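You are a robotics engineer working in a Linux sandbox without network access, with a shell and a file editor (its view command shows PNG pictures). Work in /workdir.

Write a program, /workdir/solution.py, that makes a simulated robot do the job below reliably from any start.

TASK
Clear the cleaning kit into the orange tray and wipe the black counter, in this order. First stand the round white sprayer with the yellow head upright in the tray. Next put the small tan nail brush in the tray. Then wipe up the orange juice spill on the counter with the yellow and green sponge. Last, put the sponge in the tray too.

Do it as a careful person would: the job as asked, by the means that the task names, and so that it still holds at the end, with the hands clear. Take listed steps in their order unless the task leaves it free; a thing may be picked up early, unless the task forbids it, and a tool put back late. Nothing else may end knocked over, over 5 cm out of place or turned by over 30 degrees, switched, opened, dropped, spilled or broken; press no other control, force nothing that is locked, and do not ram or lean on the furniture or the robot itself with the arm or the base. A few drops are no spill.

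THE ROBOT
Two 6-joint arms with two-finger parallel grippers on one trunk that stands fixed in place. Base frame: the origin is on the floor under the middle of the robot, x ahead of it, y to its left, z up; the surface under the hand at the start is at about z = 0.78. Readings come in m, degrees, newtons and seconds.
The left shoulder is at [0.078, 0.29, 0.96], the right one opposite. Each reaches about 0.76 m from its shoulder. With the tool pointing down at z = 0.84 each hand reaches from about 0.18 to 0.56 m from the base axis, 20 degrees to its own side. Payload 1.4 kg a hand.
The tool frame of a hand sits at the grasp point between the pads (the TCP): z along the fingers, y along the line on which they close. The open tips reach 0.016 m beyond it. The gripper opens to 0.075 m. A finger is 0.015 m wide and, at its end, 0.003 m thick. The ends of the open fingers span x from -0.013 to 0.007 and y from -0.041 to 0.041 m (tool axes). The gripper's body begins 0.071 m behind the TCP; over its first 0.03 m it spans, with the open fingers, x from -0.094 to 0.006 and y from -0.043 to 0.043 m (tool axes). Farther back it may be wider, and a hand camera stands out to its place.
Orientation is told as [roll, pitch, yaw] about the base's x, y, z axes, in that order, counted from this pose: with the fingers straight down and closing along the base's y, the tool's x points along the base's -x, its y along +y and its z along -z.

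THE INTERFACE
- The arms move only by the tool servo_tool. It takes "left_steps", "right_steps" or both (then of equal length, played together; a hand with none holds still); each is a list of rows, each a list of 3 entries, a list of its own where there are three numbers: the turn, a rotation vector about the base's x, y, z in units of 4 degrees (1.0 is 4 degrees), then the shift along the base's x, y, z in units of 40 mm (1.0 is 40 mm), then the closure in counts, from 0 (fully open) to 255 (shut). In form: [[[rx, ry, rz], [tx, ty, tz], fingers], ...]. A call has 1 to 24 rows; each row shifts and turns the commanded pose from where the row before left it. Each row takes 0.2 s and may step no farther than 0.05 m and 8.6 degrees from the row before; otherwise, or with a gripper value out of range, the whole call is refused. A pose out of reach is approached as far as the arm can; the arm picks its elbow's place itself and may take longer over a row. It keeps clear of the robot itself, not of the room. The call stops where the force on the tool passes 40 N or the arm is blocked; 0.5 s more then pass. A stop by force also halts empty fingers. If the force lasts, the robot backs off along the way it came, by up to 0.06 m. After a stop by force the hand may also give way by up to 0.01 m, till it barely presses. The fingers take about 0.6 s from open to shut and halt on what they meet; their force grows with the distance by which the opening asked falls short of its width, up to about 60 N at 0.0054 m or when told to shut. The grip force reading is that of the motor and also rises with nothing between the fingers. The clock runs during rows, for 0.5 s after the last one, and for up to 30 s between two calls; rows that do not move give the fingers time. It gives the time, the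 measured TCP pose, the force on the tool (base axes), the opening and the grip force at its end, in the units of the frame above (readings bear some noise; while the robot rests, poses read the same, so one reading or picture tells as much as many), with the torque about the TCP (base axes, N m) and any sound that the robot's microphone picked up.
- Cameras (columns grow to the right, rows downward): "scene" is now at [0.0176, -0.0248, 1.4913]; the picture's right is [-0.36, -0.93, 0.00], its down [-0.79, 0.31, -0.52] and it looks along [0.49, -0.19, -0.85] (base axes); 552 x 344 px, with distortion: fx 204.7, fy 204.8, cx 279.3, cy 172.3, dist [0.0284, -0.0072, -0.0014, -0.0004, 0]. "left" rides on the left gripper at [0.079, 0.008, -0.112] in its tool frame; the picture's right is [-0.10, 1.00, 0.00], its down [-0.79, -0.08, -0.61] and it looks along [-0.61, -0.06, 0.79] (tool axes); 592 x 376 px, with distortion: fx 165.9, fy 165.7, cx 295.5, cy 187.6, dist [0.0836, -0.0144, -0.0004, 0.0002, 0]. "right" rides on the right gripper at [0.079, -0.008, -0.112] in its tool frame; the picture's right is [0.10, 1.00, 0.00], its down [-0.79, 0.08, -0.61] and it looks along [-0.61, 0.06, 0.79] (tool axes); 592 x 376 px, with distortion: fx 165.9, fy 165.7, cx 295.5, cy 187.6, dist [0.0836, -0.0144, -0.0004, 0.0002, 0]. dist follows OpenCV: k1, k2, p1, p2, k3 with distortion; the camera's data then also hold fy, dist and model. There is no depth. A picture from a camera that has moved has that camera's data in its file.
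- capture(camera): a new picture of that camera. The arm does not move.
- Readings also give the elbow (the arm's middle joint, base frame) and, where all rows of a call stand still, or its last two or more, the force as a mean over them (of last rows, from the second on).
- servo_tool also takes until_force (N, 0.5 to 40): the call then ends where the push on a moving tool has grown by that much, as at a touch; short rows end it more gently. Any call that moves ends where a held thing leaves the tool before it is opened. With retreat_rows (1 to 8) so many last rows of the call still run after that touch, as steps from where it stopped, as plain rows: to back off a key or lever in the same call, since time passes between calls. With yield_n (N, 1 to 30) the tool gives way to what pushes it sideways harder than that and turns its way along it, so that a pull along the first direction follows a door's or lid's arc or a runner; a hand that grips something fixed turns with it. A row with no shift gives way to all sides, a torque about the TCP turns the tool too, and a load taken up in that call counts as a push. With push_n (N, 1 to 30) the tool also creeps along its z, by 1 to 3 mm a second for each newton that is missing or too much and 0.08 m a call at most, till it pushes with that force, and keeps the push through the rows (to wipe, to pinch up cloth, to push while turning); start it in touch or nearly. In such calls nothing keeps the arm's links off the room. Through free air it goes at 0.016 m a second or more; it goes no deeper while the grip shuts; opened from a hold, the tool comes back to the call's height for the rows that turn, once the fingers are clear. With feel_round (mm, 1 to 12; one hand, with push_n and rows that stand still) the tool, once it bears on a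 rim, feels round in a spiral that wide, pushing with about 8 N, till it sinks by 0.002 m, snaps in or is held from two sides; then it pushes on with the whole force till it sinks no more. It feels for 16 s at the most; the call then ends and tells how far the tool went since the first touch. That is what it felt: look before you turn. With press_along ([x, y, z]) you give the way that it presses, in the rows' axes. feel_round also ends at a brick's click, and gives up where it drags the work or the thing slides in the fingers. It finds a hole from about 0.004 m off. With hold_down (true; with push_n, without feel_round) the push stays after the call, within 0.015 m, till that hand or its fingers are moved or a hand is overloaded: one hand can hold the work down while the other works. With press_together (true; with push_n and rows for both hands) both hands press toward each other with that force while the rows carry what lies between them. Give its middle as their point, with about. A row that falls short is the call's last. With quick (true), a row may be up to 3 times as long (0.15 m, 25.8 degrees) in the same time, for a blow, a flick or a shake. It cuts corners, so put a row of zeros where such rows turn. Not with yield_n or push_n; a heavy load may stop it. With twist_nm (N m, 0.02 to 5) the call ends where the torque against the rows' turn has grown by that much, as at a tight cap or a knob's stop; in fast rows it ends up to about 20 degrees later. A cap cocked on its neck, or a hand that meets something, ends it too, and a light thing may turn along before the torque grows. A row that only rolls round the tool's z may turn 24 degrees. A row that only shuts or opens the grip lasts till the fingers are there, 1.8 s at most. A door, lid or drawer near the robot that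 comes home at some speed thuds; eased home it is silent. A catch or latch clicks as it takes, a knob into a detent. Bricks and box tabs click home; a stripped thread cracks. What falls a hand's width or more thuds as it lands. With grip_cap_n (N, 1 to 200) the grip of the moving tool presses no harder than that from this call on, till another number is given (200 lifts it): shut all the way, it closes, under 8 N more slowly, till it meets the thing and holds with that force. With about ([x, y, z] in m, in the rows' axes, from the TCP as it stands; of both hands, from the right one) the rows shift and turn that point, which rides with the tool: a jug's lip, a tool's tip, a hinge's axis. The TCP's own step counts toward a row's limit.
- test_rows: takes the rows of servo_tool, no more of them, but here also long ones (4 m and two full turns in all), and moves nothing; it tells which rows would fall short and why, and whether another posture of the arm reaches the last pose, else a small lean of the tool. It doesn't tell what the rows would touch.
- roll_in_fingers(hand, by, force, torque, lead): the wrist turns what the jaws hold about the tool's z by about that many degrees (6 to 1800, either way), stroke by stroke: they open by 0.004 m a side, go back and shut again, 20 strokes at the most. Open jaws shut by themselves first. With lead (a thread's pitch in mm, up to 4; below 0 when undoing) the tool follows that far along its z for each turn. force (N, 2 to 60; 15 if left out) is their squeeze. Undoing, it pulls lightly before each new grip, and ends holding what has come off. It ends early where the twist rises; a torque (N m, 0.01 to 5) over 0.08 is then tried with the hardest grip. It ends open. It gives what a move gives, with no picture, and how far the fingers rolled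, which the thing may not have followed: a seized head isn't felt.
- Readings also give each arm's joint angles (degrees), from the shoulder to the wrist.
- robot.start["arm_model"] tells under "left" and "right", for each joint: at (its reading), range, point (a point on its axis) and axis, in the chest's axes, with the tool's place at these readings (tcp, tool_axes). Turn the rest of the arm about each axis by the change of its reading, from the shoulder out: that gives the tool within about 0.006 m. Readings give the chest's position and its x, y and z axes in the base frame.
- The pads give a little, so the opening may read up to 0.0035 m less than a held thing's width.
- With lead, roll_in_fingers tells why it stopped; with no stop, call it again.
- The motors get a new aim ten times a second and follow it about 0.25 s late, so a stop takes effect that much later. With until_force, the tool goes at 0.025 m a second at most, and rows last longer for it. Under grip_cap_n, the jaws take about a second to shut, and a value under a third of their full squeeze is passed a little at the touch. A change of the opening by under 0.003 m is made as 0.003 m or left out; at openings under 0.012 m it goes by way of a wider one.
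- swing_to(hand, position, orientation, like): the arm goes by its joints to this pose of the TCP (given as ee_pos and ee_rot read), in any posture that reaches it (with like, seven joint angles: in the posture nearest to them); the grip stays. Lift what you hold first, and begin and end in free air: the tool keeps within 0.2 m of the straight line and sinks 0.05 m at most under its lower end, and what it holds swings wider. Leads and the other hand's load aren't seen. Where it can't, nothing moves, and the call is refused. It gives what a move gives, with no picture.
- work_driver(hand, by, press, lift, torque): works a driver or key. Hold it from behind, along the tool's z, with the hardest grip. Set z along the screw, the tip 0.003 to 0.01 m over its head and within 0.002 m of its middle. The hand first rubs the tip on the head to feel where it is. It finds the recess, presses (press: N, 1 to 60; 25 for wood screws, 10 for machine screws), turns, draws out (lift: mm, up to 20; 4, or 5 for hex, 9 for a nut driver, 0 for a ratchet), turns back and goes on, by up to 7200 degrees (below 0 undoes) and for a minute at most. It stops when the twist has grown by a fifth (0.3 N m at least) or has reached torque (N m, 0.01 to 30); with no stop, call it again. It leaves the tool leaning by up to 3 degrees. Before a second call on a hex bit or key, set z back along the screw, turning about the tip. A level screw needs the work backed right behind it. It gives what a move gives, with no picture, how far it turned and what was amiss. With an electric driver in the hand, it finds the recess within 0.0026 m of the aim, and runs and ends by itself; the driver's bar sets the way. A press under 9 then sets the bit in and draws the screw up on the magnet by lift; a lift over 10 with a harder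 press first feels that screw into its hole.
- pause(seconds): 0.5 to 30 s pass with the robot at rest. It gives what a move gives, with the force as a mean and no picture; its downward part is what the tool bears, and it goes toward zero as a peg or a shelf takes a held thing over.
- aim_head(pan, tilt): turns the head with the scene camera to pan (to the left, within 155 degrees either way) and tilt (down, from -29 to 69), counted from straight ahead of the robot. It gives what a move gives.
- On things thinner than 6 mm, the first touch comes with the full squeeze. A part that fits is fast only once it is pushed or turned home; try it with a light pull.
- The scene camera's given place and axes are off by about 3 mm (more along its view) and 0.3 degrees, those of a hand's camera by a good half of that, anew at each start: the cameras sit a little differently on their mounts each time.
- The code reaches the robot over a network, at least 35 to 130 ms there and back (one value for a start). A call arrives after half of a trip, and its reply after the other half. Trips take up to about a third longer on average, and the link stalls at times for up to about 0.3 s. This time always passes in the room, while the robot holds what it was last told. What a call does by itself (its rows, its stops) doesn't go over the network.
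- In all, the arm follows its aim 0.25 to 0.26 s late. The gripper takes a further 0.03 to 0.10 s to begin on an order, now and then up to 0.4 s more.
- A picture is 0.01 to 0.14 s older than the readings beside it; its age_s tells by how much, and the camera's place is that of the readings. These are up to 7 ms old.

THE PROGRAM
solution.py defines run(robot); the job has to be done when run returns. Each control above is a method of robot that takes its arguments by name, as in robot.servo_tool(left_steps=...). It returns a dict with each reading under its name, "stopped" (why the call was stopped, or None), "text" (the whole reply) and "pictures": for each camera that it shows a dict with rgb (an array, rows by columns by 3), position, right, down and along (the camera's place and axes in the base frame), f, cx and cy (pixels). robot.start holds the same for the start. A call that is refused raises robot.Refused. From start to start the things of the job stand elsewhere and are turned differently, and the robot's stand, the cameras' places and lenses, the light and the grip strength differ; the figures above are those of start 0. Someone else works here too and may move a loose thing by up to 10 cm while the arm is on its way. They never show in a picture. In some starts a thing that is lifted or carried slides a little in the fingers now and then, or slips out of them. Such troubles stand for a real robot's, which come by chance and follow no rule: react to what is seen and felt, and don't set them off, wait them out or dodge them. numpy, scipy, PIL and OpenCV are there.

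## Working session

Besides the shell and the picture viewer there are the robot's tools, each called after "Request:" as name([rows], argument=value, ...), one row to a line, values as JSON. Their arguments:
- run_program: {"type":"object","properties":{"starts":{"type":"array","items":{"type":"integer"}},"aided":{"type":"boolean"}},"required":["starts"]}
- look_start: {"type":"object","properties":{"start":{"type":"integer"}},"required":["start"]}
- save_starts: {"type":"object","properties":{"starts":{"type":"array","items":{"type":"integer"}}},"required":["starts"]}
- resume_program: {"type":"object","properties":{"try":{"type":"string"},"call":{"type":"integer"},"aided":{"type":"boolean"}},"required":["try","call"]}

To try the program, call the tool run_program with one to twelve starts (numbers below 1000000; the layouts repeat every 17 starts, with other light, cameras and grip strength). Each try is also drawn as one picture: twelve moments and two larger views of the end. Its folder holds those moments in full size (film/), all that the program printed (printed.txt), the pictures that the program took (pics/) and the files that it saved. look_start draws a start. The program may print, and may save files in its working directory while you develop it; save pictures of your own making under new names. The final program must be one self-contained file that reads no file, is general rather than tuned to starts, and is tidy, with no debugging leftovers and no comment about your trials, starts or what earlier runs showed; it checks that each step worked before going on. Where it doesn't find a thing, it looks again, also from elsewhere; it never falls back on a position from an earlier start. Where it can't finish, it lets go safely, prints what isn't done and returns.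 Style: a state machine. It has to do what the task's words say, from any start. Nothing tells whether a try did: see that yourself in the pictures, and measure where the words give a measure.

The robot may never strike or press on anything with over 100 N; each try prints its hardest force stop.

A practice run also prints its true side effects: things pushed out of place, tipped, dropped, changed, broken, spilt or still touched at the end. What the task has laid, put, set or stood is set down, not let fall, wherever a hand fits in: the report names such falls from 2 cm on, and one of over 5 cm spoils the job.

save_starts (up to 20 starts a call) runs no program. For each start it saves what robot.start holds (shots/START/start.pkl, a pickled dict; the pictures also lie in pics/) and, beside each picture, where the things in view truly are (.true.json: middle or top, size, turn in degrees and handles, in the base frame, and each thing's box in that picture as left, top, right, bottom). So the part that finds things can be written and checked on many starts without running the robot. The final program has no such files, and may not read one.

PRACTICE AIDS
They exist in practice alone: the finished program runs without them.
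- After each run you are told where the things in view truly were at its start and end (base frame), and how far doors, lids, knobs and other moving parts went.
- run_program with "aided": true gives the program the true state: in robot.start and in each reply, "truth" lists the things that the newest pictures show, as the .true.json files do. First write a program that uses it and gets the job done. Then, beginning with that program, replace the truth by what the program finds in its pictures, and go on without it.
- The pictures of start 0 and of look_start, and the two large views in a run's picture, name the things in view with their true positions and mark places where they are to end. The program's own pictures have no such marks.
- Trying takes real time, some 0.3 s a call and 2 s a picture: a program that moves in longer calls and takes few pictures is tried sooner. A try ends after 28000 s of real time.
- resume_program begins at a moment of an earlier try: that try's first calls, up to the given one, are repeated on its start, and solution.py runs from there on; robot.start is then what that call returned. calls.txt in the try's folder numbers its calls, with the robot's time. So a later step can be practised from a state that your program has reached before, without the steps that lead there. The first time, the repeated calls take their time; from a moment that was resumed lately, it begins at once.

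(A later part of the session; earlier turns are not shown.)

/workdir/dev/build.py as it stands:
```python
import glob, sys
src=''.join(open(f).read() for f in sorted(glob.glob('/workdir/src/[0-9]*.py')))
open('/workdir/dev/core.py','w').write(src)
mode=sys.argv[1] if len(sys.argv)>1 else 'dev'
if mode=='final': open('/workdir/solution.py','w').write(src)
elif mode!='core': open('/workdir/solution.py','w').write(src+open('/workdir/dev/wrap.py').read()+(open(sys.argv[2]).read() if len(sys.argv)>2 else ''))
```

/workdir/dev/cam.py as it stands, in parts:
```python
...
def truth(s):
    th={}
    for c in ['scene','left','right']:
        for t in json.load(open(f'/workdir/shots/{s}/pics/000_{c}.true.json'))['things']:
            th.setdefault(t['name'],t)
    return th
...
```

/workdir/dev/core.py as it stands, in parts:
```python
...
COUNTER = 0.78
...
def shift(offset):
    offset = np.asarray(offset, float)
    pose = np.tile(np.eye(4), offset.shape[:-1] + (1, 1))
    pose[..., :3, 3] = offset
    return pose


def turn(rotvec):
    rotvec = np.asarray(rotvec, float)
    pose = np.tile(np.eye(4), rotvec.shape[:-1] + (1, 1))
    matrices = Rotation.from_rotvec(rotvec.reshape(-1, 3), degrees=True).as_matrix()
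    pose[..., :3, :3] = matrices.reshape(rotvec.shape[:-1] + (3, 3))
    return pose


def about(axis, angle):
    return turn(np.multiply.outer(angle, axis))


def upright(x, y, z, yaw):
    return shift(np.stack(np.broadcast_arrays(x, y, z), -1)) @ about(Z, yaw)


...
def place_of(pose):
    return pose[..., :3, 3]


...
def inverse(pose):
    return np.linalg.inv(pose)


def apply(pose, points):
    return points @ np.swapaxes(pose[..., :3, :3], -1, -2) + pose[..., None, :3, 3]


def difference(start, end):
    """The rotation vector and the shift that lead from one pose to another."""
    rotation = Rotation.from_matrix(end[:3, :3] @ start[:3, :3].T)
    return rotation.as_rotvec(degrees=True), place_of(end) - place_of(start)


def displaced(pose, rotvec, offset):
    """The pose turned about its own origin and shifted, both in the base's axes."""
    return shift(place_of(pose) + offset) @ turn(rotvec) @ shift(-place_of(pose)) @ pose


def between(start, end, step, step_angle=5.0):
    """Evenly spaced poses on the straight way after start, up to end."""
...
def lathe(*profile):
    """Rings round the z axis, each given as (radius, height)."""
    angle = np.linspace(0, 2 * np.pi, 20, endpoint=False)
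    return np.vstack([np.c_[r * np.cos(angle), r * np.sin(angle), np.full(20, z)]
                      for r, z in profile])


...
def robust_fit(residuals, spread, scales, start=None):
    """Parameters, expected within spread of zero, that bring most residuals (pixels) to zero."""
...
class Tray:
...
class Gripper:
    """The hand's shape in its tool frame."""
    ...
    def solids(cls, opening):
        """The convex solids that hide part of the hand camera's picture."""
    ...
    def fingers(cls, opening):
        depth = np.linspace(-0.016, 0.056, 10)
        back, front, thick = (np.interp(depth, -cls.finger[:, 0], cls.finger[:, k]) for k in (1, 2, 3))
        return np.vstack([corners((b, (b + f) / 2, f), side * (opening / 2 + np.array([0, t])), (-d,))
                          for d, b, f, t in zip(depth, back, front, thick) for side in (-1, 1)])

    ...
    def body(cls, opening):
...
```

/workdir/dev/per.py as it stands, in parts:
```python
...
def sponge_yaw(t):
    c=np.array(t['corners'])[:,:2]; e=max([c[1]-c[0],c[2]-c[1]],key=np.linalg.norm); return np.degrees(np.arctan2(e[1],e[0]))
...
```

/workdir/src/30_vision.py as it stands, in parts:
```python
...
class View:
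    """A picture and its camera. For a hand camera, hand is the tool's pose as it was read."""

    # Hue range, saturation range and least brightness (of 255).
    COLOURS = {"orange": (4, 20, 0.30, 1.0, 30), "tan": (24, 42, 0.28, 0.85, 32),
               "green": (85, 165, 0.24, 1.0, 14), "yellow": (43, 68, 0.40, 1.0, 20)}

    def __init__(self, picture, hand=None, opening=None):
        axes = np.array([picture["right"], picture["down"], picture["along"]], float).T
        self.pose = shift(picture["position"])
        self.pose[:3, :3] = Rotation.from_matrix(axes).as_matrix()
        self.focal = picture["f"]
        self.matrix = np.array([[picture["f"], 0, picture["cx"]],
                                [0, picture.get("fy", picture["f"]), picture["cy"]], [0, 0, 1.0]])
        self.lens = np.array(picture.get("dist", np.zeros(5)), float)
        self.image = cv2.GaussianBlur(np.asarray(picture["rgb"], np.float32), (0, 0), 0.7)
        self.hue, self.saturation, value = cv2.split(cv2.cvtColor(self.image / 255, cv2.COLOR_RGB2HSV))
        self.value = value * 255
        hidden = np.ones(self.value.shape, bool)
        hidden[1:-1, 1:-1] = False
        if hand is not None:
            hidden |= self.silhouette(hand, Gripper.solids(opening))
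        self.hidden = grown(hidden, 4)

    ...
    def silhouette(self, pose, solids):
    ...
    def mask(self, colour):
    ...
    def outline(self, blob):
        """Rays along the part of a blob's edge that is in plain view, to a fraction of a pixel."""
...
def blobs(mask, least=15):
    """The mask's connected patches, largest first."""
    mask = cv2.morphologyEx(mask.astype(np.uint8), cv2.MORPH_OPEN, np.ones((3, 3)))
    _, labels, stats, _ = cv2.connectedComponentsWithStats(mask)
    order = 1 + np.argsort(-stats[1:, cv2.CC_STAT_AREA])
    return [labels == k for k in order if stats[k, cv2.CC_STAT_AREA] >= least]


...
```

```bash
cd /workdir; cat > src/40_arm.py <<'E'
# ---------------------------------------------------------------- arms

class Arm:
    """One arm. Poses are the hand's true ones: the readings corrected by calibrate()."""

    SHOULDER, UPPER, FORE, KINK, WRIST = 0.02, 0.264, 0.25224, 13.76, 0.074
    TOOL = shift([0.044, 0, 0.1663])
    # Joint ranges; the elbow's ends short of being stretched.
    LOW = np.array([-148.0, -88, 26, -88, 2, -118])
    HIGH = np.array([173.0, 118, 175, 88, 178, 118])
    WRIST_MOTOR = apply(about(Y, -90), lathe((0.036, -0.03), (0.036, 0.03), (0.036, 0.076))[::2])

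    def __init__(self, robot, side):
        self.robot, self.side = robot, side
        self.sign = 1 if side == "right" else -1
        self.base = shift(np.add(robot.start["chest position"], [0.06, -0.3 * self.sign, 0]))
        self.joint_error, self.base_error, self.camera_error = np.zeros(6), np.zeros(3), np.zeros(3)
        self.closure = 0
        self.load = None
        self.take_readings(robot.start)
        self.mount = inverse(self.read_pose) @ View(robot.start["pictures"][side]).pose

    def take_readings(self, reply):
        self.read_pose = shift(reply[self.side + "_ee_pos"])
        rotation = Rotation.from_euler("xyz", reply[self.side + "_ee_rot"], degrees=True)
        self.read_pose[:3, :3] = rotation.as_matrix() * [-1, 1, -1]
        self.opening = reply[self.side + "_opening"]
        self.force = np.array(reply[self.side + "_wrist_force"])

    # Kinematics of the ideal arm.

    def frames(self, joints):
        """Poses of the wrist's middle and of the tool."""
        q = np.moveaxis(joints, -1, 0)
        wrist = self.base @ about(Z, self.sign * q[0]) @ shift(X * self.SHOULDER)
        for angle, length in ((q[1], self.UPPER), (q[2] - self.KINK, self.FORE),
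                              (q[3] + self.KINK, self.WRIST)):
            wrist = wrist @ about(Y, angle) @ shift(Z * length)
        hand = about(X, self.sign * (q[4] - 90)) @ about(Z, self.sign * q[5]) @ self.TOOL
        return wrist, wrist @ hand

    def solve(self, tool):
        """Joints for a tool pose; a pose out of reach gives joints out of range."""
        local = inverse(self.base) @ tool @ inverse(self.TOOL)
        azimuth = np.degrees(np.arctan2(local[..., 1, 3], local[..., 0, 3]))
        local = about(Z, -azimuth) @ local
        pitch = np.arctan2(local[..., 0, 2], local[..., 2, 2]) % (2 * np.pi)
        out = local[..., 0, 3] - self.WRIST * np.sin(pitch) - self.SHOULDER
        up = local[..., 2, 3] - self.WRIST * np.cos(pitch)
        bend = np.arccos(np.clip((out ** 2 + up ** 2 - self.UPPER ** 2 - self.FORE ** 2)
                                 / (2 * self.UPPER * self.FORE), -1, 1))
        upper = np.arctan2(out, up) - np.arctan2(self.FORE * np.sin(bend),
                                                 self.UPPER + self.FORE * np.cos(bend))
        pitch, upper, bend = np.degrees([pitch, upper, bend])
        hand = about(Y, -pitch) @ local
        swing = np.degrees(np.arctan2(-hand[..., 1, 2], hand[..., 2, 2]))
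        spin = np.degrees(np.arctan2(-hand[..., 0, 1], hand[..., 0, 0]))
        return np.stack([self.sign * azimuth, upper, bend + self.KINK, pitch - upper - bend - self.KINK,
                         90 + self.sign * swing, self.sign * spin], -1)

    # Kinematics of the real arm.

    def joints_for(self, tool):
        return self.solve(shift(-self.base_error) @ tool)

    def pose_for(self, joints):
        return shift(self.base_error) @ self.frames(joints)[1]

    def joint_range(self):
        return self.LOW + np.maximum(self.joint_error, 0), self.HIGH + np.minimum(self.joint_error, 0)

    def margin(self, tool):
        """The least room that any joint has left at a tool pose; below zero it is out of reach."""
        joints, (low, high) = self.joints_for(tool), self.joint_range()
        return np.minimum(joints - low, high - joints).min(-1)

    def nearest(self, tool, spare=3.0):
        """The joints within range that come nearest to a tool pose."""
        low, high = self.joint_range()
        return np.clip(self.joints_for(tool), low + spare, high - spare)

    def bearing(self, point):
        offset = point - place_of(self.base)
        return np.degrees(np.arctan2(offset[..., 1], offset[..., 0]))

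    @property
    def pose(self):
        return self.pose_for(self.solve(self.read_pose) + self.joint_error)

    def skin(self, tool, opening):
        """Points on the hand and the wrist."""
        wrist = shift(self.base_error) @ self.frames(self.joints_for(tool))[0]
        return np.concatenate([apply(tool, np.vstack([Gripper.fingers(opening), Gripper.body(opening)])),
                               apply(wrist, self.WRIST_MOTOR)], -2)

    # Sight.

    def look(self):
        """A view from the hand's camera, with the camera where it truly is."""
        picture = self.robot.capture(camera=self.side)["pictures"][self.side]
        view = View(picture, inverse(self.mount), self.opening)
        self.read_pose = view.pose @ inverse(self.mount)
        view.pose = self.pose @ shift(self.camera_error) @ self.mount
        return view

    def calibrate(self, sightings):
        """Fit the arm's errors to sightings of the tray: (view, read pose, rays, tray pose).

        Returns the share of the rays that the fit explains.
        """
        read = np.stack([sighting[1] for sighting in sightings])
        joints = self.solve(read)

        def residuals(x):
            tools = shift(x[6:9]) @ self.frames(joints + x[:6])[1]
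            gaps = [(place_of(tools) - place_of(read)).ravel() * 60]
            for tool, (view, _, rays, tray) in zip(tools, sightings):
                view.pose = tool @ shift(x[9:]) @ self.mount
                gaps.append(view.gaps(tray, Tray.parts["orange"], rays))
            return np.concatenate(gaps)

        spread = [2, 2, 2, 3, 3, 3, 0.006, 0.006, 0.001, 0.001, 0.001, 0.001]
        x, gaps = robust_fit(residuals, spread, (25, 10, 4, 1.5))
        self.joint_error, self.base_error, self.camera_error = x[:6], x[6:9], x[9:]
        return np.mean(np.abs(gaps) < 2.0)

    # Motion.

    def play(self, rows, **options):
        reply = self.robot.servo_tool(**{self.side + "_steps": rows}, **options)
        self.take_readings(reply)
        return reply["stopped"]

    def follow(self, path, **options):
        """Lead the hand along the poses, one a row; returns why it stopped early, if it did.

        The rows count from where the hand is, so they also make up for how it trailed before.
        """
        aims = [self.read_pose, *self.frames(self.joints_for(np.asarray(path)) - self.joint_error)[1]]
        fine = aims[:1]
        for aim in aims[1:]:
            fine.extend(between(fine[-1], aim, 0.045, 8.0))
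        rows = [[(rotvec / 4).tolist(), (offset / 0.04).tolist(), self.closure]
                for rotvec, offset in map(difference, fine, fine[1:])]
        for first in range(0, len(rows), 24):
            stopped = self.play(rows[first:first + 24], **options)
            if stopped:
                return stopped
        return None

    def move(self, goal, step=0.012, **options):
        return self.follow(between(self.pose, goal, step, 4.0), **options)

    def settle(self, goal, tolerance=0.002):
        """Close the gap that the soft joints leave."""
        for _ in range(3):
            rotvec, offset = difference(self.pose, goal)
            if np.linalg.norm(offset) < tolerance and np.linalg.norm(rotvec) < 1.5:
                break
            stopped = self.move(goal)
            if stopped:
                return stopped
        return None

    def set_fingers(self, opening, rows=4, **options):
        self.closure = int(np.clip(round(255 * (1 - opening / Gripper.widest)), 0, 255))
        return self.play([[[0, 0, 0], [0, 0, 0], self.closure]] * rows, **options)


E
python3 - <<'E'
import re
p='/workdir/src/30_vision.py'; s=open(p).read()
s=s.replace('''"""A picture and its camera. For a hand camera, hand is the tool's pose as it was read."""''','''"""A picture and its camera. For a hand camera, hand is the tool's pose in the camera's frame."""''')
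s=s.replace("hidden |= self.silhouette(hand, Gripper.solids(opening))","hidden |= self.silhouette(self.pose @ hand, Gripper.solids(opening))")
open(p,'w').write(s)
E
python3 dev/build.py core
cat > dev/t15.py <<'E'
import sys,time; sys.path.insert(0,'dev')
from core import *
import pickle
from cam import truth
np.set_printoptions(precision=2,suppress=True,linewidth=170)
log=pickle.load(open('runs/003_start9/log.pkl','rb'))
class R:
    start=log[0][1]
    def capture(s,camera): return s.nxt
r=R(); th=truth(9); tray=upright(*th['orange tray']['centre'][:2],COUNTER,th['orange tray']['yaw'])
for side in('left','right'):
    A=Arm(r,side); S={}
    for i,e in enumerate(log):
        if e[0]=='cap' and e[1]==side:
            A.take_readings(e[2]); q=np.delete(e[2][side+'_joint angles'],2); p0=A.read_pose
            r.nxt=e[3]; V=A.look()
            print(i,A.solve(p0)-q,(place_of(A.frames(q)[1])-place_of(p0))*1000,difference(p0,A.pose)[0],difference(p0,A.pose)[1]*1000,place_of(p0),e[2][side+'_ee_rot'])
            b=blobs(V.mask('orange'),500)
            if b: S[i]=(V,A.read_pose,V.outline(b[0]),tray)
    ks=list(S)
    for sel in [ks[:3],ks[-3:],ks[2:5],ks]:
        t=time.process_time(); sh=A.calibrate([S[k] for k in sel]); print(sel,'%.2f'%sh,A.joint_error,A.base_error*1000,A.camera_error*1000,'%.1fs'%(time.process_time()-t))
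E
python3 dev/t15.py
```

```text
2 [-0.01  0.07 -0.08  0.06 -0.    0.03] [-0.08  0.04  0.09] [-0.    0.05 -0.04] [-0.65  0.43 -0.  ] [0.36 0.03 0.96] [-0.2, -9.8, -30.3]
4 [ 0.01 -0.02  0.08 -0.09  0.03  0.03] [-0.06  0.07  0.17] [0.02 0.15 0.02] [-0.12  0.58 -0.12] [0.36 0.03 0.96] [-0.2, -10.3, -30.2]
5 [ 0.07 -0.01  0.02 -0.03  0.08 -0.01] [0.1  0.21 0.01] [-0.05  0.1   0.07] [0.11 0.72 0.06] [0.36 0.03 0.96] [-0.1, -10.1, -30.3]
6 [ 0.   -0.03 -0.02  0.01 -0.01  0.03] [ 0.    0.11 -0.29] [-0.03  0.08  0.01] [ 0.1   0.74 -0.  ] [0.36 0.03 0.96] [-0.2, -10.1, -30.2]
17 [-0.03 -0.01  0.09 -0.04 -0.09 -0.03] [0.18 0.02 0.29] [ 0.   -0.    0.07] [0.03 0.17 0.12] [0.33 0.2  1.  ] [-0.2, 0.0, -0.6]
18 [ 0.02  0.01  0.07 -0.07 -0.01  0.02] [0.02 0.15 0.36] [0.02 0.12 0.08] [-0.1   1.14  0.4 ] [0.33 0.2  1.  ] [-0.1, 0.3, -59.7]
19 [ 0.04 -0.   -0.08 -0.01 -0.03  0.04] [-0.14  0.43 -0.31] [0.13 0.1  0.02] [ 0.77  1.3  -0.22] [0.33 0.2  1.  ] [-0.2, 0.1, -109.4]
20 [-0.01 -0.04  0.03 -0.01  0.03 -0.01] [ 0.06 -0.15 -0.04] [-0.06 -0.16  0.11] [ 0.78 -0.39  0.5 ] [0.33 0.2  1.  ] [0.4, 0.0, 59.3]
21 [ 0.02  0.02  0.07 -0.1   0.02  0.02] [-0.03  0.07  0.46] [-0.08  0.01  0.05] [-0.02 -0.23  0.41] [0.4  0.25 0.9 ] [0.4, 0.2, 29.8]
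22 [ 0.02  0.03 -0.01  0.02 -0.04  0.02] [0.11 0.24 0.12] [-0.02  0.04  0.04] [-0.22  0.76  0.16] [0.4  0.25 0.9 ] [0.2, -0.1, -29.3]
23 [ 0.04 -0.02 -0.03  0.05  0.05  0.04] [-0.    0.06 -0.26] [0.09 0.1  0.08] [0.76 1.39 0.06] [0.4  0.25 0.86] [-0.8, 0.0, -109.4]
24 [-0.01 -0.04  0.08 -0.09  0.    0.07] [-0.01 -0.04  0.06] [ 0.08  0.17 -0.02] [ 0.03  1.   -0.32] [0.5  0.22 0.9 ] [0.6, -9.9, -60.5]
25 [-0.    0.01  0.1  -0.15 -0.01  0.05] [-0.15  0.07  0.5 ] [-0.04  0.13 -0.02] [ 0.01  0.45 -0.31] [0.58 0.2  0.88] [-0.1, -25.4, -20.8]
26 [-0.01 -0.02  0.06 -0.04  0.01  0.  ] [ 0.05 -0.18  0.1 ] [-0.03 -0.18  0.06] [1.07 1.23 0.14] [0.65 0.2  0.88] [0.2, -40.1, -10.9]
27 [ 0.08  0.01  0.04 -0.04  0.05  0.03] [0.27 0.41 0.27] [-0.01  0.14  0.02] [-0.39  0.61 -0.33] [0.45 0.05 0.91] [0.1, -11.0, -30.3]
28 [ 0.05 -0.03 -0.   -0.01 -0.05  0.05] [ 0.26  0.47 -0.19] [0.16 0.15 0.05] [ 0.47  1.53 -0.02] [0.45 0.05 0.92] [0.5, 0.1, -109.5]
29 [ 0.03  0.01  0.03 -0.04  0.    0.03] [-0.    0.14  0.18] [-0.06  0.08  0.08] [-0.29  0.18  0.1 ] [0.3 0.3 0.9] [0.6, 0.3, -0.5]
30 [ 0.02 -0.05  0.09 -0.04 -0.02  0.02] [0.25 0.09 0.16] [-0.07  0.08  0.01] [-0.07 -0.05  0.16] [0.33 0.2  1.  ] [0.3, -0.3, 0.0]
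31 [ 0.    0.03 -0.02  0.05  0.09  0.  ] [ 0.21 -0.14 -0.02] [-0.08  0.01  0.06] [-0.18  0.15  0.02] [0.24 0.46 1.02] [0.7, 0.2, 0.2]
[2, 4, 5] 1.00 [ 0.14 -0.02  0.35  0.39  1.13 -0.23] [-1.24  0.29 -0.01] [0.05 0.01 0.  ] 0.1s
[29, 30, 31] 0.95 [-0.42 -1.09  1.58  0.74  0.42 -0.6 ] [ 9.08 -3.19  0.73] [-0.24 -0.09 -0.73] 0.3s
[5, 6, 17] 1.00 [ 0.36 -0.18  0.56  0.94  0.24 -0.2 ] [9.29 2.81 0.03] [ 1.96 -1.4  -0.69] 0.2s
[2, 4, 5, 6, 17, 18, 19, 20, 21, 22, 23, 24, 25, 27, 28, 29, 30, 31] 0.96 [0.28 0.87 0.07 0.87 0.67 0.06] [ 5.43 -0.88 -0.81] [ 1.2  0.4 -6.2] 1.2s
8 [-0.06 -0.01  0.06 -0.04  0.04  0.04] [0.26 0.22 0.19] [0.02 0.05 0.02] [-0.21  0.23  0.38] [ 0.25 -0.45  1.02] [-0.2, 0.5, 0.0]
10 [-0.06 -0.    0.03 -0.01  0.04  0.04] [0.26 0.22 0.09] [0.01 0.03 0.02] [-0.18  0.11  0.3 ] [ 0.25 -0.45  1.02] [-0.2, 0.5, 0.0]
12 [-0.08  0.01 -0.01  0.01  0.04  0.02] [ 0.26  0.32 -0.01] [0.   0.01 0.01] [-0.14  0.19  0.33] [ 0.25 -0.45  1.02] [-0.2, 0.5, 0.0]
14 [ 0.03 -0.03 -0.08  0.03 -0.02  0.03] [-0.2  -0.11 -0.41] [-0.01  0.07  0.01] [-0.26  0.04  0.08] [ 0.25 -0.45  1.02] [-0.2, 0.4, 0.0]
16 [ 0.03 -0.03 -0.08  0.03 -0.02  0.03] [-0.2  -0.11 -0.41] [-0.02  0.06  0.01] [-0.23  0.03  0.2 ] [ 0.25 -0.45  1.02] [-0.2, 0.4, 0.0]
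32 [-0.05 -0.05  0.13 -0.09 -0.05 -0.05] [0.2  0.09 0.33] [-0.03 -0.    0.03] [0.15 0.42 0.17] [ 0.33 -0.38  1.  ] [0.0, 0.2, 0.2]
33 [ 0.02 -0.03 -0.03 -0.05  0.01  0.  ] [-0.32  0.06 -0.3 ] [ 0.06 -0.02 -0.05] [ 0.18 -0.07 -0.  ] [ 0.33 -0.38  1.  ] [0.1, -24.6, 45.0]
34 [ 0.04 -0.01 -0.    0.04  0.01  0.03] [ 0.15 -0.23 -0.07] [ 0.09 -0.1  -0.05] [0.41 0.   0.15] [ 0.36 -0.33  0.97] [0.1, -24.6, 89.4]
35 [-0.03 -0.01  0.    0.08 -0.03 -0.01] [ 0.34 -0.01 -0.04] [ 0.01 -0.06  0.01] [0.01 0.44 0.19] [ 0.36 -0.36  1.03] [0.8, -24.9, 45.3]
36 [-0.04  0.06 -0.06  0.05 -0.01 -0.02] [-0.11  0.18  0.03] [ 0.02  0.   -0.06] [0.01 0.1  0.05] [ 0.36 -0.25  1.04] [-0.1, -29.6, 0.3]
37 [-0.06  0.05  0.06 -0.01 -0.02  0.04] [0.03 0.25 0.65] [ 0.03 -0.02 -0.04] [ 0.17 -0.04  0.19] [ 0.32 -0.23  1.02] [0.4, -49.9, 0.0]
38 [0.01 0.03 0.02 0.04 0.01 0.02] [ 0.19 -0.    0.34] [-0.    0.05  0.05] [0.01 0.24 0.14] [ 0.36 -0.25  1.04] [-0.1, -30.2, -0.1]
39 [-0.07 -0.07  0.22 -0.15 -0.09 -0.  ] [0.04 0.25 0.6 ] [-0.01  0.02 -0.01] [0.01 0.31 0.67] [ 0.36 -0.1   1.04] [-0.1, -25.4, 34.4]
40 [-0.04 -0.04  0.04 -0.06 -0.02 -0.06] [-0.25  0.16 -0.17] [ 0.03 -0.05 -0.06] [ 0.31  0.58 -0.1 ] [ 0.4  -0.03  0.98] [0.2, -24.5, 35.1]
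41 [ 0.04 -0.09  0.06 -0.04 -0.    0.01] [ 0.26 -0.16 -0.26] [0.01 0.04 0.04] [-0.16  0.29  0.28] [ 0.34 -0.08  0.99] [-0.4, -9.2, 0.5]
[8, 10, 12] 0.71 [-1.56 -0.44  0.34 -2.1  -2.38 -4.59] [-5.05 -4.69 -0.08] [ 0.15 -0.16  0.08] 0.3s
[39, 40, 41] 1.00 [-1.63  0.64  0.28 -3.55 -2.19 -4.97] [-19.68   3.27   0.53] [ 1.53  0.38 -0.92] 0.2s
[12, 14, 16] 0.72 [-1.37 -0.6   0.63 -2.44 -2.46 -4.47] [-5.55 -3.76 -0.11] [ 0.16 -0.14  0.11] 0.3s
[8, 10, 12, 14, 16, 32, 33, 34, 35, 36, 37, 38, 39, 40, 41] 0.82 [-0.3   1.05 -0.64 -2.59 -2.48 -3.56] [-7.47 -3.88 -0.08] [ 5.01 -0.97 -1.  ] 1.4s
```

```bash
cd /workdir; cat > dev/t16.py <<'E'
import sys,time; sys.path.insert(0,'dev')
from core import *
import pickle
from cam import truth
from per import sponge_yaw
np.set_printoptions(precision=1,suppress=True,linewidth=190)
for run,s in(('runs/003_start9',9),('runs/002_start8',8)):
    log=pickle.load(open(run+'/log.pkl','rb'))
    class R:
        start=pickle.load(open(f'shots/{s}/start.pkl','rb'))
        def capture(s,camera): return s.nxt
    r=R(); th=truth(s); T={Tray:upright(*th['orange tray']['centre'][:2],COUNTER,th['orange tray']['yaw']),Brush:upright(*th['nail brush']['centre'][:2],COUNTER,th['nail brush']['yaw']),Sponge:upright(*th['sponge']['centre'][:2],COUNTER,sponge_yaw(th['sponge'])),Sprayer:upright(*th['water sprayer']['centre'][:2],COUNTER,90)}
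    for side in('left','right'):
        A=Arm(r,side); rows=[]
        for i,e in enumerate(log):
            if e[0]=='go': last=e[4]; continue
            if e[0]=='start' or e[1]!=side: continue
            if s==9: last,cap=e[2],e[3]
            else: cap=e[2]
            if s==9 and i in(4,5,6,10,12,14,16): continue
            A.take_readings(last); r.nxt=cap; V=A.look(); cam0=V.pose.copy(); P=A.pose
            items=[]
            for sh,c in((Tray,'orange'),(Brush,'tan'),(Sponge,'sponge'),(Sprayer,'yellow'),(Sprayer,'white')):
                if side=='right' and sh in(Brush,Sponge): continue
                best=None
                for b in blobs(V.mask(c),150)[:4]:
                    ry=V.outline(b)
                    if len(ry)>30:
                        g=np.median(abs(V.gaps(T[sh],sh.parts[c],ry)))
                        if g<14 and(best is None or(g<best[0] and sh is not Tray)): best=(g,ry)
                if best and c!='white': items.append((sh,c,best[1]))
            if not items or items[0][0] is not Tray: continue
            def res(x):
                V.pose=displaced(P,x[:3],x[3:])@A.mount
                return np.concatenate([V.gaps(T[sh],sh.parts[c],ry) for sh,c,ry in items])
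            x,g=robust_fit(res,[3,3,3,.01,.01,.01],(20,8,3,1))
            q=A.solve(P); J=np.array([np.r_[difference(P,A.frames(q+d*.1)[1])[0]*10,difference(P,A.frames(q+d*.1)[1])[1]*1e4] for d in np.eye(6)]).T
            x[3:]*=1000
            if np.mean(abs(g)<1)>.6: rows.append((i,q,x,J,np.mean(abs(g)<1),len(items),place_of(P)))
        if not rows: continue
        W=np.array([1/.5]*3+[1/2.]*3)
        Jall=np.vstack([r_[3]*W[:,None] for r_ in rows]+[np.eye(6)/4]); y=np.concatenate([r_[2]*W for r_ in rows]+[np.zeros(6)]); dq=np.linalg.lstsq(Jall,y,rcond=None)[0]
        print(run,side,'dq',dq)
        for i,q,x,J,sh,n,p in rows: print('%2d'%i,(p*100).round(),q.round(),'err',x,'res',x-J@dq,'%.2f'%sh,n)
E
python3 dev/t16.py
```

```text
runs/003_start9 left dq [ 0.4  0.9 -1.   1.1  1.1 -0. ]
 2 [36.  3. 96.] [41. 30. 70. 70. 92. 11.] err [ 1.1  0.2 -0.4 -0.7  5.3 -1. ] res [-0.4  0.  -0.2 -0.3  4.3  0.8] 0.91 3
17 [ 33.  20. 100.] [18. 12. 86. 82. 90. 17.] err [ 1.   0.1 -0.4 -2.6  0.6  0.9] res [-0.3 -0.6  0.  -2.5 -0.7  0.9] 0.94 3
18 [ 33.  20. 100.] [ 25.  12.  87.  81.  90. -35.] err [ 1.   0.6 -0.1  0.6  2.9 -0.3] res [-0.4  0.1  0.3  0.3  1.7 -0.9] 0.90 3
19 [ 33.  20. 100.] [ 29.   5.  95.  80.  90. -81.] err [ 2.9 -0.7  0.2 -2.7 -3.3 -2.8] res [ 1.5 -1.1  0.6 -3.3 -4.4 -3.8] 0.98 3
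20 [ 33.  20. 100.] [12.  6. 94. 80. 90. 72.] err [ 0.7  0.5 -0.6 -2.2  0.3 -0.6] res [-0.5 -0.3 -0.2 -2.  -1.   0. ] 1.00 2
21 [40. 25. 90.] [ 5. 25. 92. 64. 90. 34.] err [ 0.9 -0.  -0.4 -2.9 -1.1  0.5] res [-0.3 -1.  -0.  -2.2 -2.   1.8] 0.96 3
22 [40. 25. 90.] [ 10.  26.  90.  64.  90. -19.] err [ 0.9  0.8 -0.  -0.3  1.8  2.8] res [-0.4 -0.1  0.3  0.   0.8  3.3] 0.98 3
23 [40. 25. 86.] [ 15.  21. 109.  51.  90. -94.] err [ 7.2  2.3 -0.6  7.1 -6.4 -8.5] res [ 5.9  1.5 -0.2  7.  -7.2 -8.1] 0.60 3
24 [50. 22. 90.] [ 12.  41.  65.  67.  83. -48.] err [ 0.5  2.3 -0.8  4.7 -0.6 -4.5] res [-0.7  1.5 -0.6  5.9 -1.1 -2.2] 0.89 2
25 [58. 20. 88.] [11. 48. 60. 47. 85. -9.] err [-0.9 -1.7 -0.3 -5.4  2.4 -5.6] res [-2.  -2.5 -0.4 -3.8  2.4 -1.5] 0.98 2
27 [45.  5. 91.] [33. 45. 56. 68. 90.  2.] err [ 1.3  0.9 -0.2 -0.4  3.7 -2.7] res [-0.1  0.6  0.   0.9  2.8  0. ] 0.75 3
28 [45.  5. 92.] [ 38.  50.  45.  84.  90. -72.] err [ 1.6 -0.  -0.1  0.7  2.7 -0.2] res [ 0.1 -0.2  0.2  1.8  1.7  1.8] 1.00 1
29 [30. 30. 90.] [  0.   6. 117.  57.  91.  -0.] err [ 0.3  1.3 -0.6 -0.2  0.3  0.9] res [-0.8  0.3 -0.2 -0.1 -1.2  0.2] 1.00 2
30 [ 33.  20. 100.] [18. 12. 86. 81. 90. 18.] err [ 1.   0.1 -0.1 -2.1  2.4  0.6] res [-0.3 -0.6  0.3 -2.   1.1  0.7] 0.96 3
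31 [ 24.  46. 102.] [-35.   2.  94.  84.  91. -35.] err [-0.5  1.5 -0.2 -0.4  2.4  4. ] res [-0.8  0.1  0.1  0.5  1.3  2.7] 0.87 2
runs/003_start9 right dq [-0.1 -2.5  2.1 -2.  -1.2 -3. ]
 8 [ 25. -45. 102.] [-32.   2.  94.  84.  90. -32.] err [ 0.1 -3.3  2.2 -7.5 -7.9  3.6] res [ 0.3 -0.6 -0.7 -7.5 -9.3  3.5] 0.75 2
32 [ 33. -38. 100.] [-15.  11.  88.  81.  90. -15.] err [ 1.1 -2.9  2.1 -5.7 -6.2  3.9] res [ 0.5 -0.3 -0.9 -4.8 -7.4  1.9] 0.78 2
33 [ 33. -38. 100.] [-22.  -3. 103.  70.  67. -65.] err [-0.1 -2.9  3.   7.2 -3.5 -1.3] res [ 0.6  0.7  0.1  6.1 -5.5 -4.1] 0.93 1
34 [ 36. -33.  97.] [ -12.    9.   97.   79.   66. -102.] err [ 1.3 -5.   1.6  3.1 -9.5  3.3] res [  0.6  -1.1  -1.    1.5 -12.8  -0.3] 0.64 2
35 [ 36. -36. 103.] [-16.   2.  92.  75.  68. -59.] err [ 0.1 -4.6  2.9  0.1 -4.1  1.4] res [ 0.5 -1.1  0.  -0.3 -6.  -2.5] 0.70 2
36 [ 36. -25. 104.] [ 11.  -9. 102.  58.  95.   9.] err [ -0.4  -2.7   3.2 -11.    2.9   8.5] res [-0.4 -0.5  0.1 -8.2  2.6  5.5] 0.82 2
37 [ 32. -23. 102.] [ 23. -34. 131.  36. 107.  15.] err [ -1.4  -2.6   2.4 -17.5   5.7   7. ] res [ -0.8  -0.7  -0.3 -14.9   5.8   6.3] 0.88 2
38 [ 36. -25. 104.] [ 11. -10. 102.  58.  96.  10.] err [ -0.5  -2.6   3.2 -11.3   3.8   8.9] res [-0.5 -0.5  0.1 -8.4  3.5  5.9] 0.80 2
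39 [ 36. -10. 104.] [34.  6. 85. 63. 90. -1.] err [ 0.5 -2.   3.3 -4.1  7.   2.7] res [-0.7  0.1  0.1 -1.8  7.7 -3. ] 0.91 2
40 [40. -3. 98.] [39. 22. 79. 54. 91.  3.] err [ 1.2 -2.   3.6 -4.7  3.  -0.4] res [-0.2 -0.1  0.4 -3.4  3.3 -9. ] 1.00 1
41 [34. -8. 99.] [37. 20. 77. 76. 96. 36.] err [ 1.7 -0.8  3.4 -7.2  8.3 -1.8] res [-0.2  0.4  0.4 -4.5  8.8 -7.7] 0.74 2
runs/002_start8 left dq [ 0.7  2.7 -2.7  2.3  2.9  2. ]
 8 [33. 25. 97.] [ 9.  9. 96. 74. 90.  9.] err [ 3.1  1.3  1.6  1.2  4.  -1.9] res [-0.1 -0.6  0.3 -2.   0.8 -1.3] 0.99 3
10 [33. 25. 88.] [  9.  14. 113.  52.  90.   9.] err [ 2.2  3.4  1.3  4.5  5.2 -3.1] res [-1.   1.5 -0.   1.5  2.  -1.3] 0.86 2
12 [33. 25. 87.] [ 15.  14. 115.  51.  90. -29.] err [ 3.2  1.7  1.7  2.9  4.5 -1.9] res [-0.2  0.2  0.4  0.2  1.2 -1.5] 0.94 2
14 [33. 25. 87.] [ 19.   9. 121.  51.  90. -71.] err [ 6.4 -0.3  1.6 -0.3  1.2 -3.7] res [ 2.9 -1.5  0.4 -3.3 -2.8 -4.5] 0.90 3
16 [42. 22. 89.] [ 17.  29.  88.  62.  90. -43.] err [3.4 0.9 1.4 0.9 2.6 1. ] res [-0.  -0.5  0.  -0.4 -0.1  4.5] 0.83 3
18 [52. 22. 90.] [ 10.  42.  65.  62.  79. -49.] err [ 1.6  2.5  0.2  5.5  1.  -9.5] res [-1.3  0.2 -1.6  7.  -1.4 -0.4] 0.65 2
20 [58. 22. 90.] [  6.  43.  66.  44.  74. -30.] err [ 3.2  5.9  0.6  8.8 -5.3 -9.3] res [ 1.2  3.3 -1.8  9.5 -6.3  3.4] 0.81 2
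24 [42. 10. 92.] [27. 42. 60. 77. 91. 27.] err [ 3.9 -0.1  1.9  2.4  6.1 -3.3] res [ 0.4 -0.9  0.6  1.4  4.1  4.3] 0.88 3
26 [39.  5. 97.] [35. 41. 51. 86. 91. 35.] err [ 4.   0.7  1.9  8.1  5.6 -6.1] res [0.4 0.4 0.5 6.6 3.8 2.1] 0.92 2
28 [33. 25. 97.] [ 9. 10. 96. 74. 91. 10.] err [ 3.   2.1  1.4  3.5  4.  -2.8] res [-0.2  0.3  0.1  0.2  0.8 -2.1] 1.00 2
30 [ 24.  46. 103.] [-36.   1.  92.  86.  90. -36.] err [ 0.6  3.2  1.7 -0.  -4.2 -2. ] res [-0.4 -0.3  0.4  0.9 -8.9 -4.4] 0.89 2
runs/002_start8 right dq [ 1.7 -3.7  3.5 -3.9  1.4  1.5]
32 [ 33. -32. 103.] [-4.  9. 82. 88. 90. -4.] err [-0.6 -4.6  0.6 -1.3  1.2 -1.7] res [ 1.1 -0.5  0.4 -1.9 -3.6 -2.4] 0.91 2
34 [ 33. -32. 103.] [  2.   7.  86.  87.  90. -43.] err [-0.6 -4.7 -0.1 -4.1 -0.2  3.8] res [ 0.7 -0.6 -0.2 -4.1 -4.7  2.4] 0.88 2
36 [ 33. -32. 103.] [  4.   0.  93.  87.  90. -85.] err [-0.6 -4.  -0.4 -2.1 -1.4  9.8] res [ 0.5  0.3 -0.5 -1.9 -5.1  7.8] 0.77 2
40 [ 33. -32. 103.] [  4.  -1.  93.  87.  90. -85.] err [-0.5 -3.9 -0.5 -2.3 -1.6 10. ] res [ 0.6  0.3 -0.6 -2.1 -5.2  8.2] 0.76 2
42 [ 33. -15. 103.] [ 36.  13.  78.  88.  89. -54.] err [ 1.3 -3.4  0.6 -1.6 10.4 -2.4] res [ 0.1  0.8  0.5  1.2  5.8 -6.5] 0.86 2
44 [ 33. -15.  93.] [ 36.  12. 101.  65.  90. -54.] err [ 1.2 -4.   0.4 -2.8  9.2 -1.7] res [-0.1  0.2  0.3 -0.3  4.3 -5.7] 0.95 2
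46 [ 32. -15.  93.] [ 32.  16.  97.  66.  90. -14.] err [-0.8 -6.6  0.5 -7.  12.1 -2.3] res [-1.8 -2.4  0.4 -4.9  6.5 -5.6] 0.74 2
```

```bash
cd /workdir; cat > dev/t17.py <<'E'
import sys,time; sys.path.insert(0,'dev')
from core import *
import pickle
from cam import truth
from per import sponge_yaw
np.set_printoptions(precision=1,suppress=True,linewidth=190)
def load(run,s,side):
    log=pickle.load(open(run+'/log.pkl','rb'))
    class R:
        start=pickle.load(open(f'shots/{s}/start.pkl','rb'))
        def capture(s,camera): return s.nxt
    r=R(); th=truth(s); T={Tray:upright(*th['orange tray']['centre'][:2],COUNTER,th['orange tray']['yaw']),Brush:upright(*th['nail brush']['centre'][:2],COUNTER,th['nail brush']['yaw']),Sponge:upright(*th['sponge']['centre'][:2],COUNTER,sponge_yaw(th['sponge'])),Sprayer:upright(*th['water sprayer']['centre'][:2],COUNTER,90)}
    A=Arm(r,side); obs=[]
    for i,e in enumerate(log):
        if e[0]=='go': last=e[4]; continue
        if e[0]=='start' or e[1]!=side: continue
        if s==9: last,cap=e[2],e[3]
        else: cap=e[2]
        if s==9 and i in(4,5,6,10,12,14,16): continue
        A.take_readings(last); r.nxt=cap; V=A.look(); P=A.pose; items=[]
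        for sh,c in((Tray,'orange'),(Brush,'tan'),(Sponge,'sponge'),(Sprayer,'yellow')):
            if side=='right' and sh in(Brush,Sponge): continue
            best=None
            for b in blobs(V.mask(c),150)[:4]:
                ry=V.outline(b)
                if len(ry)>30:
                    g=np.median(abs(V.gaps(T[sh],sh.parts[c],ry)))
                    if g<16 and(best is None or(g<best[0] and sh is not Tray)): best=(g,ry)
            if best: items.append((sh,c,best[1][::2]))
        if items: obs.append((i,V,P,items))
    return A,T,obs
if __name__=='__main__':
  for run,s in(('runs/003_start9',9),('runs/002_start8',8)):
    for side in('left','right'):
        A,T,obs=load(run,s,side); Ps=np.array([o[2] for o in obs]); Q=A.solve(Ps)
        F=lambda dq:A.frames(Q+dq)[1]
        def D(x):
            a=F(x[:6]); a[:,:3,3]=F(x[6:12])[:,:3,3]; return a
        def E(x):
            a=F(x[:6]); a[:,:3,3]=Ps[:,:3,3]+x[6:9]/1000; return a
        M={'A':(lambda x:F(x),[3]*6),
           'Ab':(lambda x:shift(x[6:9]/1000)@F(x[:6]),[3]*6+[6]*3),
           'B':(lambda x:shift(x[6:9]/1000)@A.base@turn(np.r_[x[9:11],0])@inverse(A.base)@F(x[:6]),[3]*6+[6]*3+[2,2]),
           'C':(lambda x:F(x[:6])@shift(x[6:9]/1000)@turn(x[9:12]),[3]*6+[6]*3+[2]*3),
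           'Cs':(lambda x:F(x[:6])@shift(x[6:9]/1000),[3]*6+[6]*3),
           'D':(D,[3]*12),'E':(E,[3]*6+[6]*3)}
        for n,(f,sp) in M.items():
            def res(x):
                out=[]
                for tool,(i,V,P,items) in zip(f(x),obs):
                    V.pose=tool@A.mount; out+=[V.gaps(T[sh],sh.parts[c],ry) for sh,c,ry in items]
                return np.concatenate(out)
            x,g=robust_fit(res,sp,(20,8,3,1.5))
            print(s,side,n.ljust(3),'%.2f %.2f %.2f'%(np.median(abs(g)),np.mean(abs(g)<1),np.mean(abs(g)<2)),x)
E
python3 dev/t17.py
```

```text
9 left A   0.69 0.65 0.89 [ 0.2  0.8 -1.   1.3  0.8  0.1]
9 left Ab  0.47 0.76 0.89 [ 0.2  0.4  0.3  1.   0.5 -0.1  6.3 -0.3  2.1]
9 left B   0.43 0.77 0.92 [ 0.3  2.9 -0.9  1.2  0.9  0.   1.7  1.1  1.  -1.1 -1.4]
9 left C   0.54 0.75 0.93 [ 0.3  1.3 -1.6  1.5  0.9  0.1  3.   0.1 -1.8 -0.  -0.5 -0. ]
9 left Cs  0.60 0.75 0.94 [ 0.3  1.3 -1.2  1.   0.8  0.2  1.9  0.2 -3.4]
9 left D   0.64 0.68 0.91 [ 0.7  0.2  0.2  0.2  0.9  0.6  0.3  1.4 -1.8  2.5  0.9 -0.4]
9 left E   0.68 0.62 0.86 [ 1.2  0.4  0.4  0.4  0.9  1.   0.3  0.9 -0.3]
9 right A   0.90 0.53 0.73 [ 0.4 -1.1  1.8 -2.5 -1.7 -2.7]
9 right Ab  0.83 0.57 0.82 [-0.5  0.6 -1.1 -1.4 -2.2 -3.5 -9.5  0.3 -4.4]
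9 right B   0.60 0.67 0.84 [ -0.8   0.   -2.1  -0.7  -3.2  -3.9 -12.6  -1.3 -12.9  -1.3  -0.9]
9 right C   0.58 0.65 0.81 [ 0.4  0.6 -1.  -1.5 -1.7 -2.1 10.9 -3.2 -1.2 -0.  -0.3 -0.7]
9 right Cs  0.58 0.64 0.81 [ 0.3  0.4 -0.8 -1.5 -1.9 -2.9  9.7 -2.1 -0. ]
9 right D   0.76 0.57 0.80 [ 0.2 -0.9 -0.9 -0.9 -1.9 -3.4  1.   1.3 -1.1  0.9 -1.2 -5.6]
9 right E   0.92 0.53 0.72 [-0.6 -0.8 -0.8 -0.8 -2.1 -3.1 -1.9  3.8 -2.7]
8 left A   0.68 0.59 0.77 [ 0.5  2.5 -2.6  2.5  2.8  2.2]
8 left Ab  0.44 0.72 0.86 [ 0.6  0.3 -0.2  2.6  2.7  2.2 12.4 -0.8 -3.1]
8 left B   0.44 0.76 0.87 [ 0.6  0.9 -0.4  2.6  2.7  2.1 10.5 -1.4 -4.7  0.  -0.8]
8 left C   0.63 0.64 0.84 [ 0.4  1.7 -2.9  3.6  2.6  1.3 -2.3 -0.4  7.6  0.1 -0.6 -0.8]
8 left Cs  0.63 0.66 0.84 [ 0.2  1.6 -2.1  2.9  2.4  1.8 -4.7  0.4  4.9]
8 left D   0.60 0.66 0.81 [ 2.6  0.9  0.9  0.9  2.7  4.3 -0.4  1.3 -1.2  0.8  1.2  1.2]
8 left E   0.58 0.67 0.82 [ 1.7  0.8  0.8  0.8  2.7  3.2  2.5  4.2 -1.2]
8 right A   0.64 0.67 0.85 [ 2.2 -2.7  3.  -3.7  1.2  1.7]
8 right Ab  0.49 0.73 0.89 [  0.4  -0.5   1.   -3.7   0.7   0.3 -10.6   3.    3.2]
8 right B   0.38 0.77 0.89 [  0.7   0.7   1.   -4.    0.7   0.3 -12.4   0.6   0.3   0.1  -1.7]
8 right C   0.52 0.69 0.85 [ 2.  -3.7  3.8 -4.   1.   0.8 -2.5 -2.4  2.6 -0.3  0.2  0.6]
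8 right Cs  0.57 0.68 0.84 [ 2.1 -3.2  3.4 -3.7  1.1  1.5 -1.9 -1.7  1.9]
8 right D   0.56 0.70 0.83 [-0.3 -1.3 -1.3 -1.3  1.2 -1.   0.7  0.4 -0.5  0.1 -2.  -0.4]
8 right E   0.71 0.57 0.76 [ 0.7 -1.2 -1.2 -1.2  1.1  0.6 -1.3  9.3 -0.5]
```

```bash
cd /workdir; cat > dev/t18.py <<'E'
import sys,time; sys.path.insert(0,'dev')
from t17 import *
for run,s in(('runs/003_start9',9),('runs/002_start8',8)):
    for side in('left','right'):
        A,T,obs=load(run,s,side); Ps=np.array([o[2] for o in obs]); Q=A.solve(Ps)
        F=lambda dq:A.frames(Q+dq)[1]
        r=np.radians; a1=r(Q[:,1]); a2=r(Q[:,1]+Q[:,2]-13.76); a3=r(Q[:,1]+Q[:,2]+Q[:,3])
        t4=np.sin(a3)*.15*1.2; t3=t4+np.sin(a2)*.252*1.9; t2=t3+np.sin(a1)*.264*3; t5=np.sin(r(Q[:,4]-90))*.1*np.abs(np.cos(a3))
        tau=np.stack([0*t2,t2,t3,t4,t5,0*t2],1)
        S0=A.solve(Arm(A.robot,side).read_pose)
        sp=[1,1,1,3,3,3,12,12,6]
        M={'Ab':(lambda x:shift(x[6:9]/1000)@F(x[:6]),sp),
           'Abf':(lambda x:shift(x[6:9]/1000)@F(x[:6]+tau*np.r_[0,x[9:13],0]),sp+[1,1,5,10]),
           'Abc':(lambda x:shift(x[6:9]/1000)@F(x[:6])@shift(x[9:12]/1000),sp+[2,2,2]),
           'Abcf':(lambda x:shift(x[6:9]/1000)@F(x[:6]+tau*np.r_[0,x[12:16],0])@shift(x[9:12]/1000),sp+[2,2,2,1,1,5,10]),
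           }
        for n,(f,sp) in M.items():
            def res(x):
                out=[]
                for tool,(i,V,P,items) in zip(f(x),obs):
                    V.pose=tool@A.mount; out+=[V.gaps(T[sh],sh.parts[c],ry) for sh,c,ry in items]
                return np.concatenate(out)
            x,g=robust_fit(res,sp,(20,8,3,1.5))
            print(s,side,n.ljust(4),'%.2f %.2f %.2f'%(np.median(abs(g)),np.mean(abs(g)<1),np.mean(abs(g)<2)),x,'start err',(place_of(A.frames(S0+x[:6])[1])-place_of(A.frames(S0)[1]))*1000+x[6:9])
            if n=='Ab':
                print('    ',[ (i,[(c[0],round(float(np.median(abs(V.gaps(T[sh],sh.parts[c],ry)))),1)) for sh,c,ry in items]) for i,V,P,items in obs])
E
python3 dev/t18.py
```

```text
9 left Ab   0.47 0.76 0.89 [ 0.2  0.4  0.3  1.   0.5 -0.1  6.4 -0.3  2.1] start err [2.1 1.2 0.1]
     [(2, [('o', 0.4), ('s', 0.6), ('y', 1.3)]), (17, [('o', 0.5), ('t', 0.2), ('s', 1.0)]), (18, [('o', 0.3), ('t', 0.1), ('s', 0.8)]), (19, [('o', 0.3), ('t', 0.2), ('s', 0.8)]), (20, [('o', 0.5), ('t', 0.3)]), (21, [('o', 0.3), ('t', 0.7), ('s', 1.4)]), (22, [('o', 0.5), ('t', 0.1), ('s', 1.1)]), (23, [('o', 6.8), ('t', 0.8), ('s', 0.8)]), (24, [('o', 0.2), ('s', 1.4)]), (25, [('o', 3.3), ('s', 1.5)]), (26, [('s', 4.9)]), (27, [('o', 1.0), ('s', 0.7), ('y', 1.1)]), (28, [('o', 0.2)]), (29, [('o', 0.7), ('t', 0.1)]), (30, [('o', 0.3), ('t', 0.3), ('s', 1.7)]), (31, [('o', 0.4), ('t', 0.3)])]
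9 left Abf  0.38 0.83 0.95 [ 0.3 -1.9  0.8  0.9  0.6 -0.   7.7 -0.6 -2.   1.2  0.7  6.6  6.4] start err [-0.8  1.5  3.8]
9 left Abc  0.39 0.83 0.95 [ 0.4  0.3  0.1  1.   0.6  0.1  6.2 -0.1 -5.6  1.1  0.3 -7.6] start err [ 1.9  0.7 -6.7]
9 left Abcf 0.34 0.84 0.96 [ 0.3 -0.9  0.4  1.   0.6  0.   6.6 -0.4 -2.7  0.9  0.2 -2.3  0.7  0.1  4.3 16.6] start err [0.  1.1 0.2]
9 right Ab   0.79 0.58 0.82 [-0.5  0.5 -0.6 -1.9 -2.2 -3.5 -9.4  0.1 -2.6] start err [ 1.8 -2.  -4.6]
     [(8, [('o', 0.5), ('y', 0.7)]), (32, [('o', 0.5), ('y', 0.9)]), (33, [('o', 0.8)]), (34, [('o', 1.9), ('y', 0.8)]), (35, [('o', 1.0), ('y', 0.7)]), (36, [('o', 0.2), ('y', 1.4)]), (37, [('o', 0.2), ('y', 1.2)]), (38, [('o', 0.4), ('y', 1.7)]), (39, [('o', 0.8), ('y', 0.8)]), (40, [('o', 1.0)]), (41, [('o', 0.6), ('y', 1.2)])]
9 right Abf  0.63 0.67 0.86 [ -1.4  -0.6  -0.1  -2.7  -2.3  -4.1 -12.6   5.2   1.1   1.8  -0.    9.6 -12.2] start err [-1.6 -1.6  2. ]
9 right Abc  0.67 0.68 0.88 [ -1.    1.9  -0.1  -3.5  -1.9  -3.5 -13.7   5.4   5.1   4.6  -2.1  -7.1] start err [ 1.4 -1.6 -5.9]
9 right Abcf 0.57 0.70 0.88 [ -1.3   0.4   0.4  -3.8  -2.   -3.7 -14.3   7.4   6.2   2.2  -3.   -4.6   1.3   0.5   6.1  -9.8] start err [-0.6 -0.1  0.2]
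8 left Ab   0.44 0.72 0.86 [ 0.6  0.3 -0.2  2.6  2.7  2.2 12.5 -0.8 -3.2] start err [ 3.9  4.4 -1.9]
     [(8, [('o', 0.2), ('t', 0.2), ('s', 0.9)]), (10, [('o', 0.7), ('t', 0.2)]), (12, [('o', 0.4), ('t', 0.3)]), (14, [('o', 3.7), ('t', 0.4), ('s', 0.6)]), (16, [('o', 0.5), ('t', 0.3), ('s', 2.3)]), (18, [('o', 0.8), ('s', 1.6)]), (20, [('o', 1.4), ('s', 1.6)]), (22, [('s', 1.3)]), (24, [('o', 0.8), ('t', 0.2), ('s', 1.9)]), (26, [('o', 1.0), ('t', 0.2)]), (28, [('o', 0.3), ('t', 0.3)]), (30, [('o', 0.3), ('t', 0.1)])]
8 left Abf  0.42 0.80 0.90 [ 0.6 -0.8  0.2  2.3  2.7  2.1 13.8 -1.9 -3.1  0.9  0.6 -5.1 30.7] start err [4.  4.2 1.1]
8 left Abc  0.39 0.77 0.89 [ 0.6  0.3 -0.1  2.5  2.6  2.2 10.9 -0.8 -1.1 -2.   0.6  2. ] start err [ 2.4  4.2 -0.5]
8 left Abcf 0.34 0.81 0.90 [ 0.6 -1.   0.4  2.2  2.6  2.2 12.8 -1.8 -1.5 -1.8  0.6  2.3  0.9  0.7 -2.4 16.8] start err [2.3 4.  3.1]
8 right Ab   0.49 0.73 0.89 [  0.3  -0.3   0.8  -3.6   0.7   0.2 -11.2   3.1   3.2] start err [-0.7 -2.3 -0.4]
     [(32, [('o', 0.4), ('y', 0.6)]), (34, [('o', 0.3), ('y', 0.6)]), (36, [('o', 0.5), ('y', 0.5)]), (38, [('o', 0.4), ('y', 1.1)]), (40, [('o', 0.5), ('y', 0.6)]), (42, [('o', 0.4), ('y', 0.9)]), (44, [('o', 0.4), ('y', 0.6)]), (46, [('o', 0.6), ('y', 1.4)])]
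8 right Abf  0.49 0.73 0.89 [  0.3  -0.6   0.6  -3.6   0.7   0.2 -11.2   3.1   3.1   0.4   0.3   0.3  -0.8] start err [-0.3 -2.5  1.5]
8 right Abc  0.52 0.72 0.89 [  0.1   0.1   0.4  -3.7   0.7   0.2 -12.8   3.7   3.8   0.9   0.5  -0.5] start err [-0.8 -3.2 -0.2]
8 right Abcf 0.53 0.73 0.90 [ -0.   -0.3   0.2  -3.8   0.7   0.  -13.8   4.1   4.3   1.2   1.1  -0.6   1.1   0.1   0.8   0.4] start err [-1.2 -4.   3.2]
```

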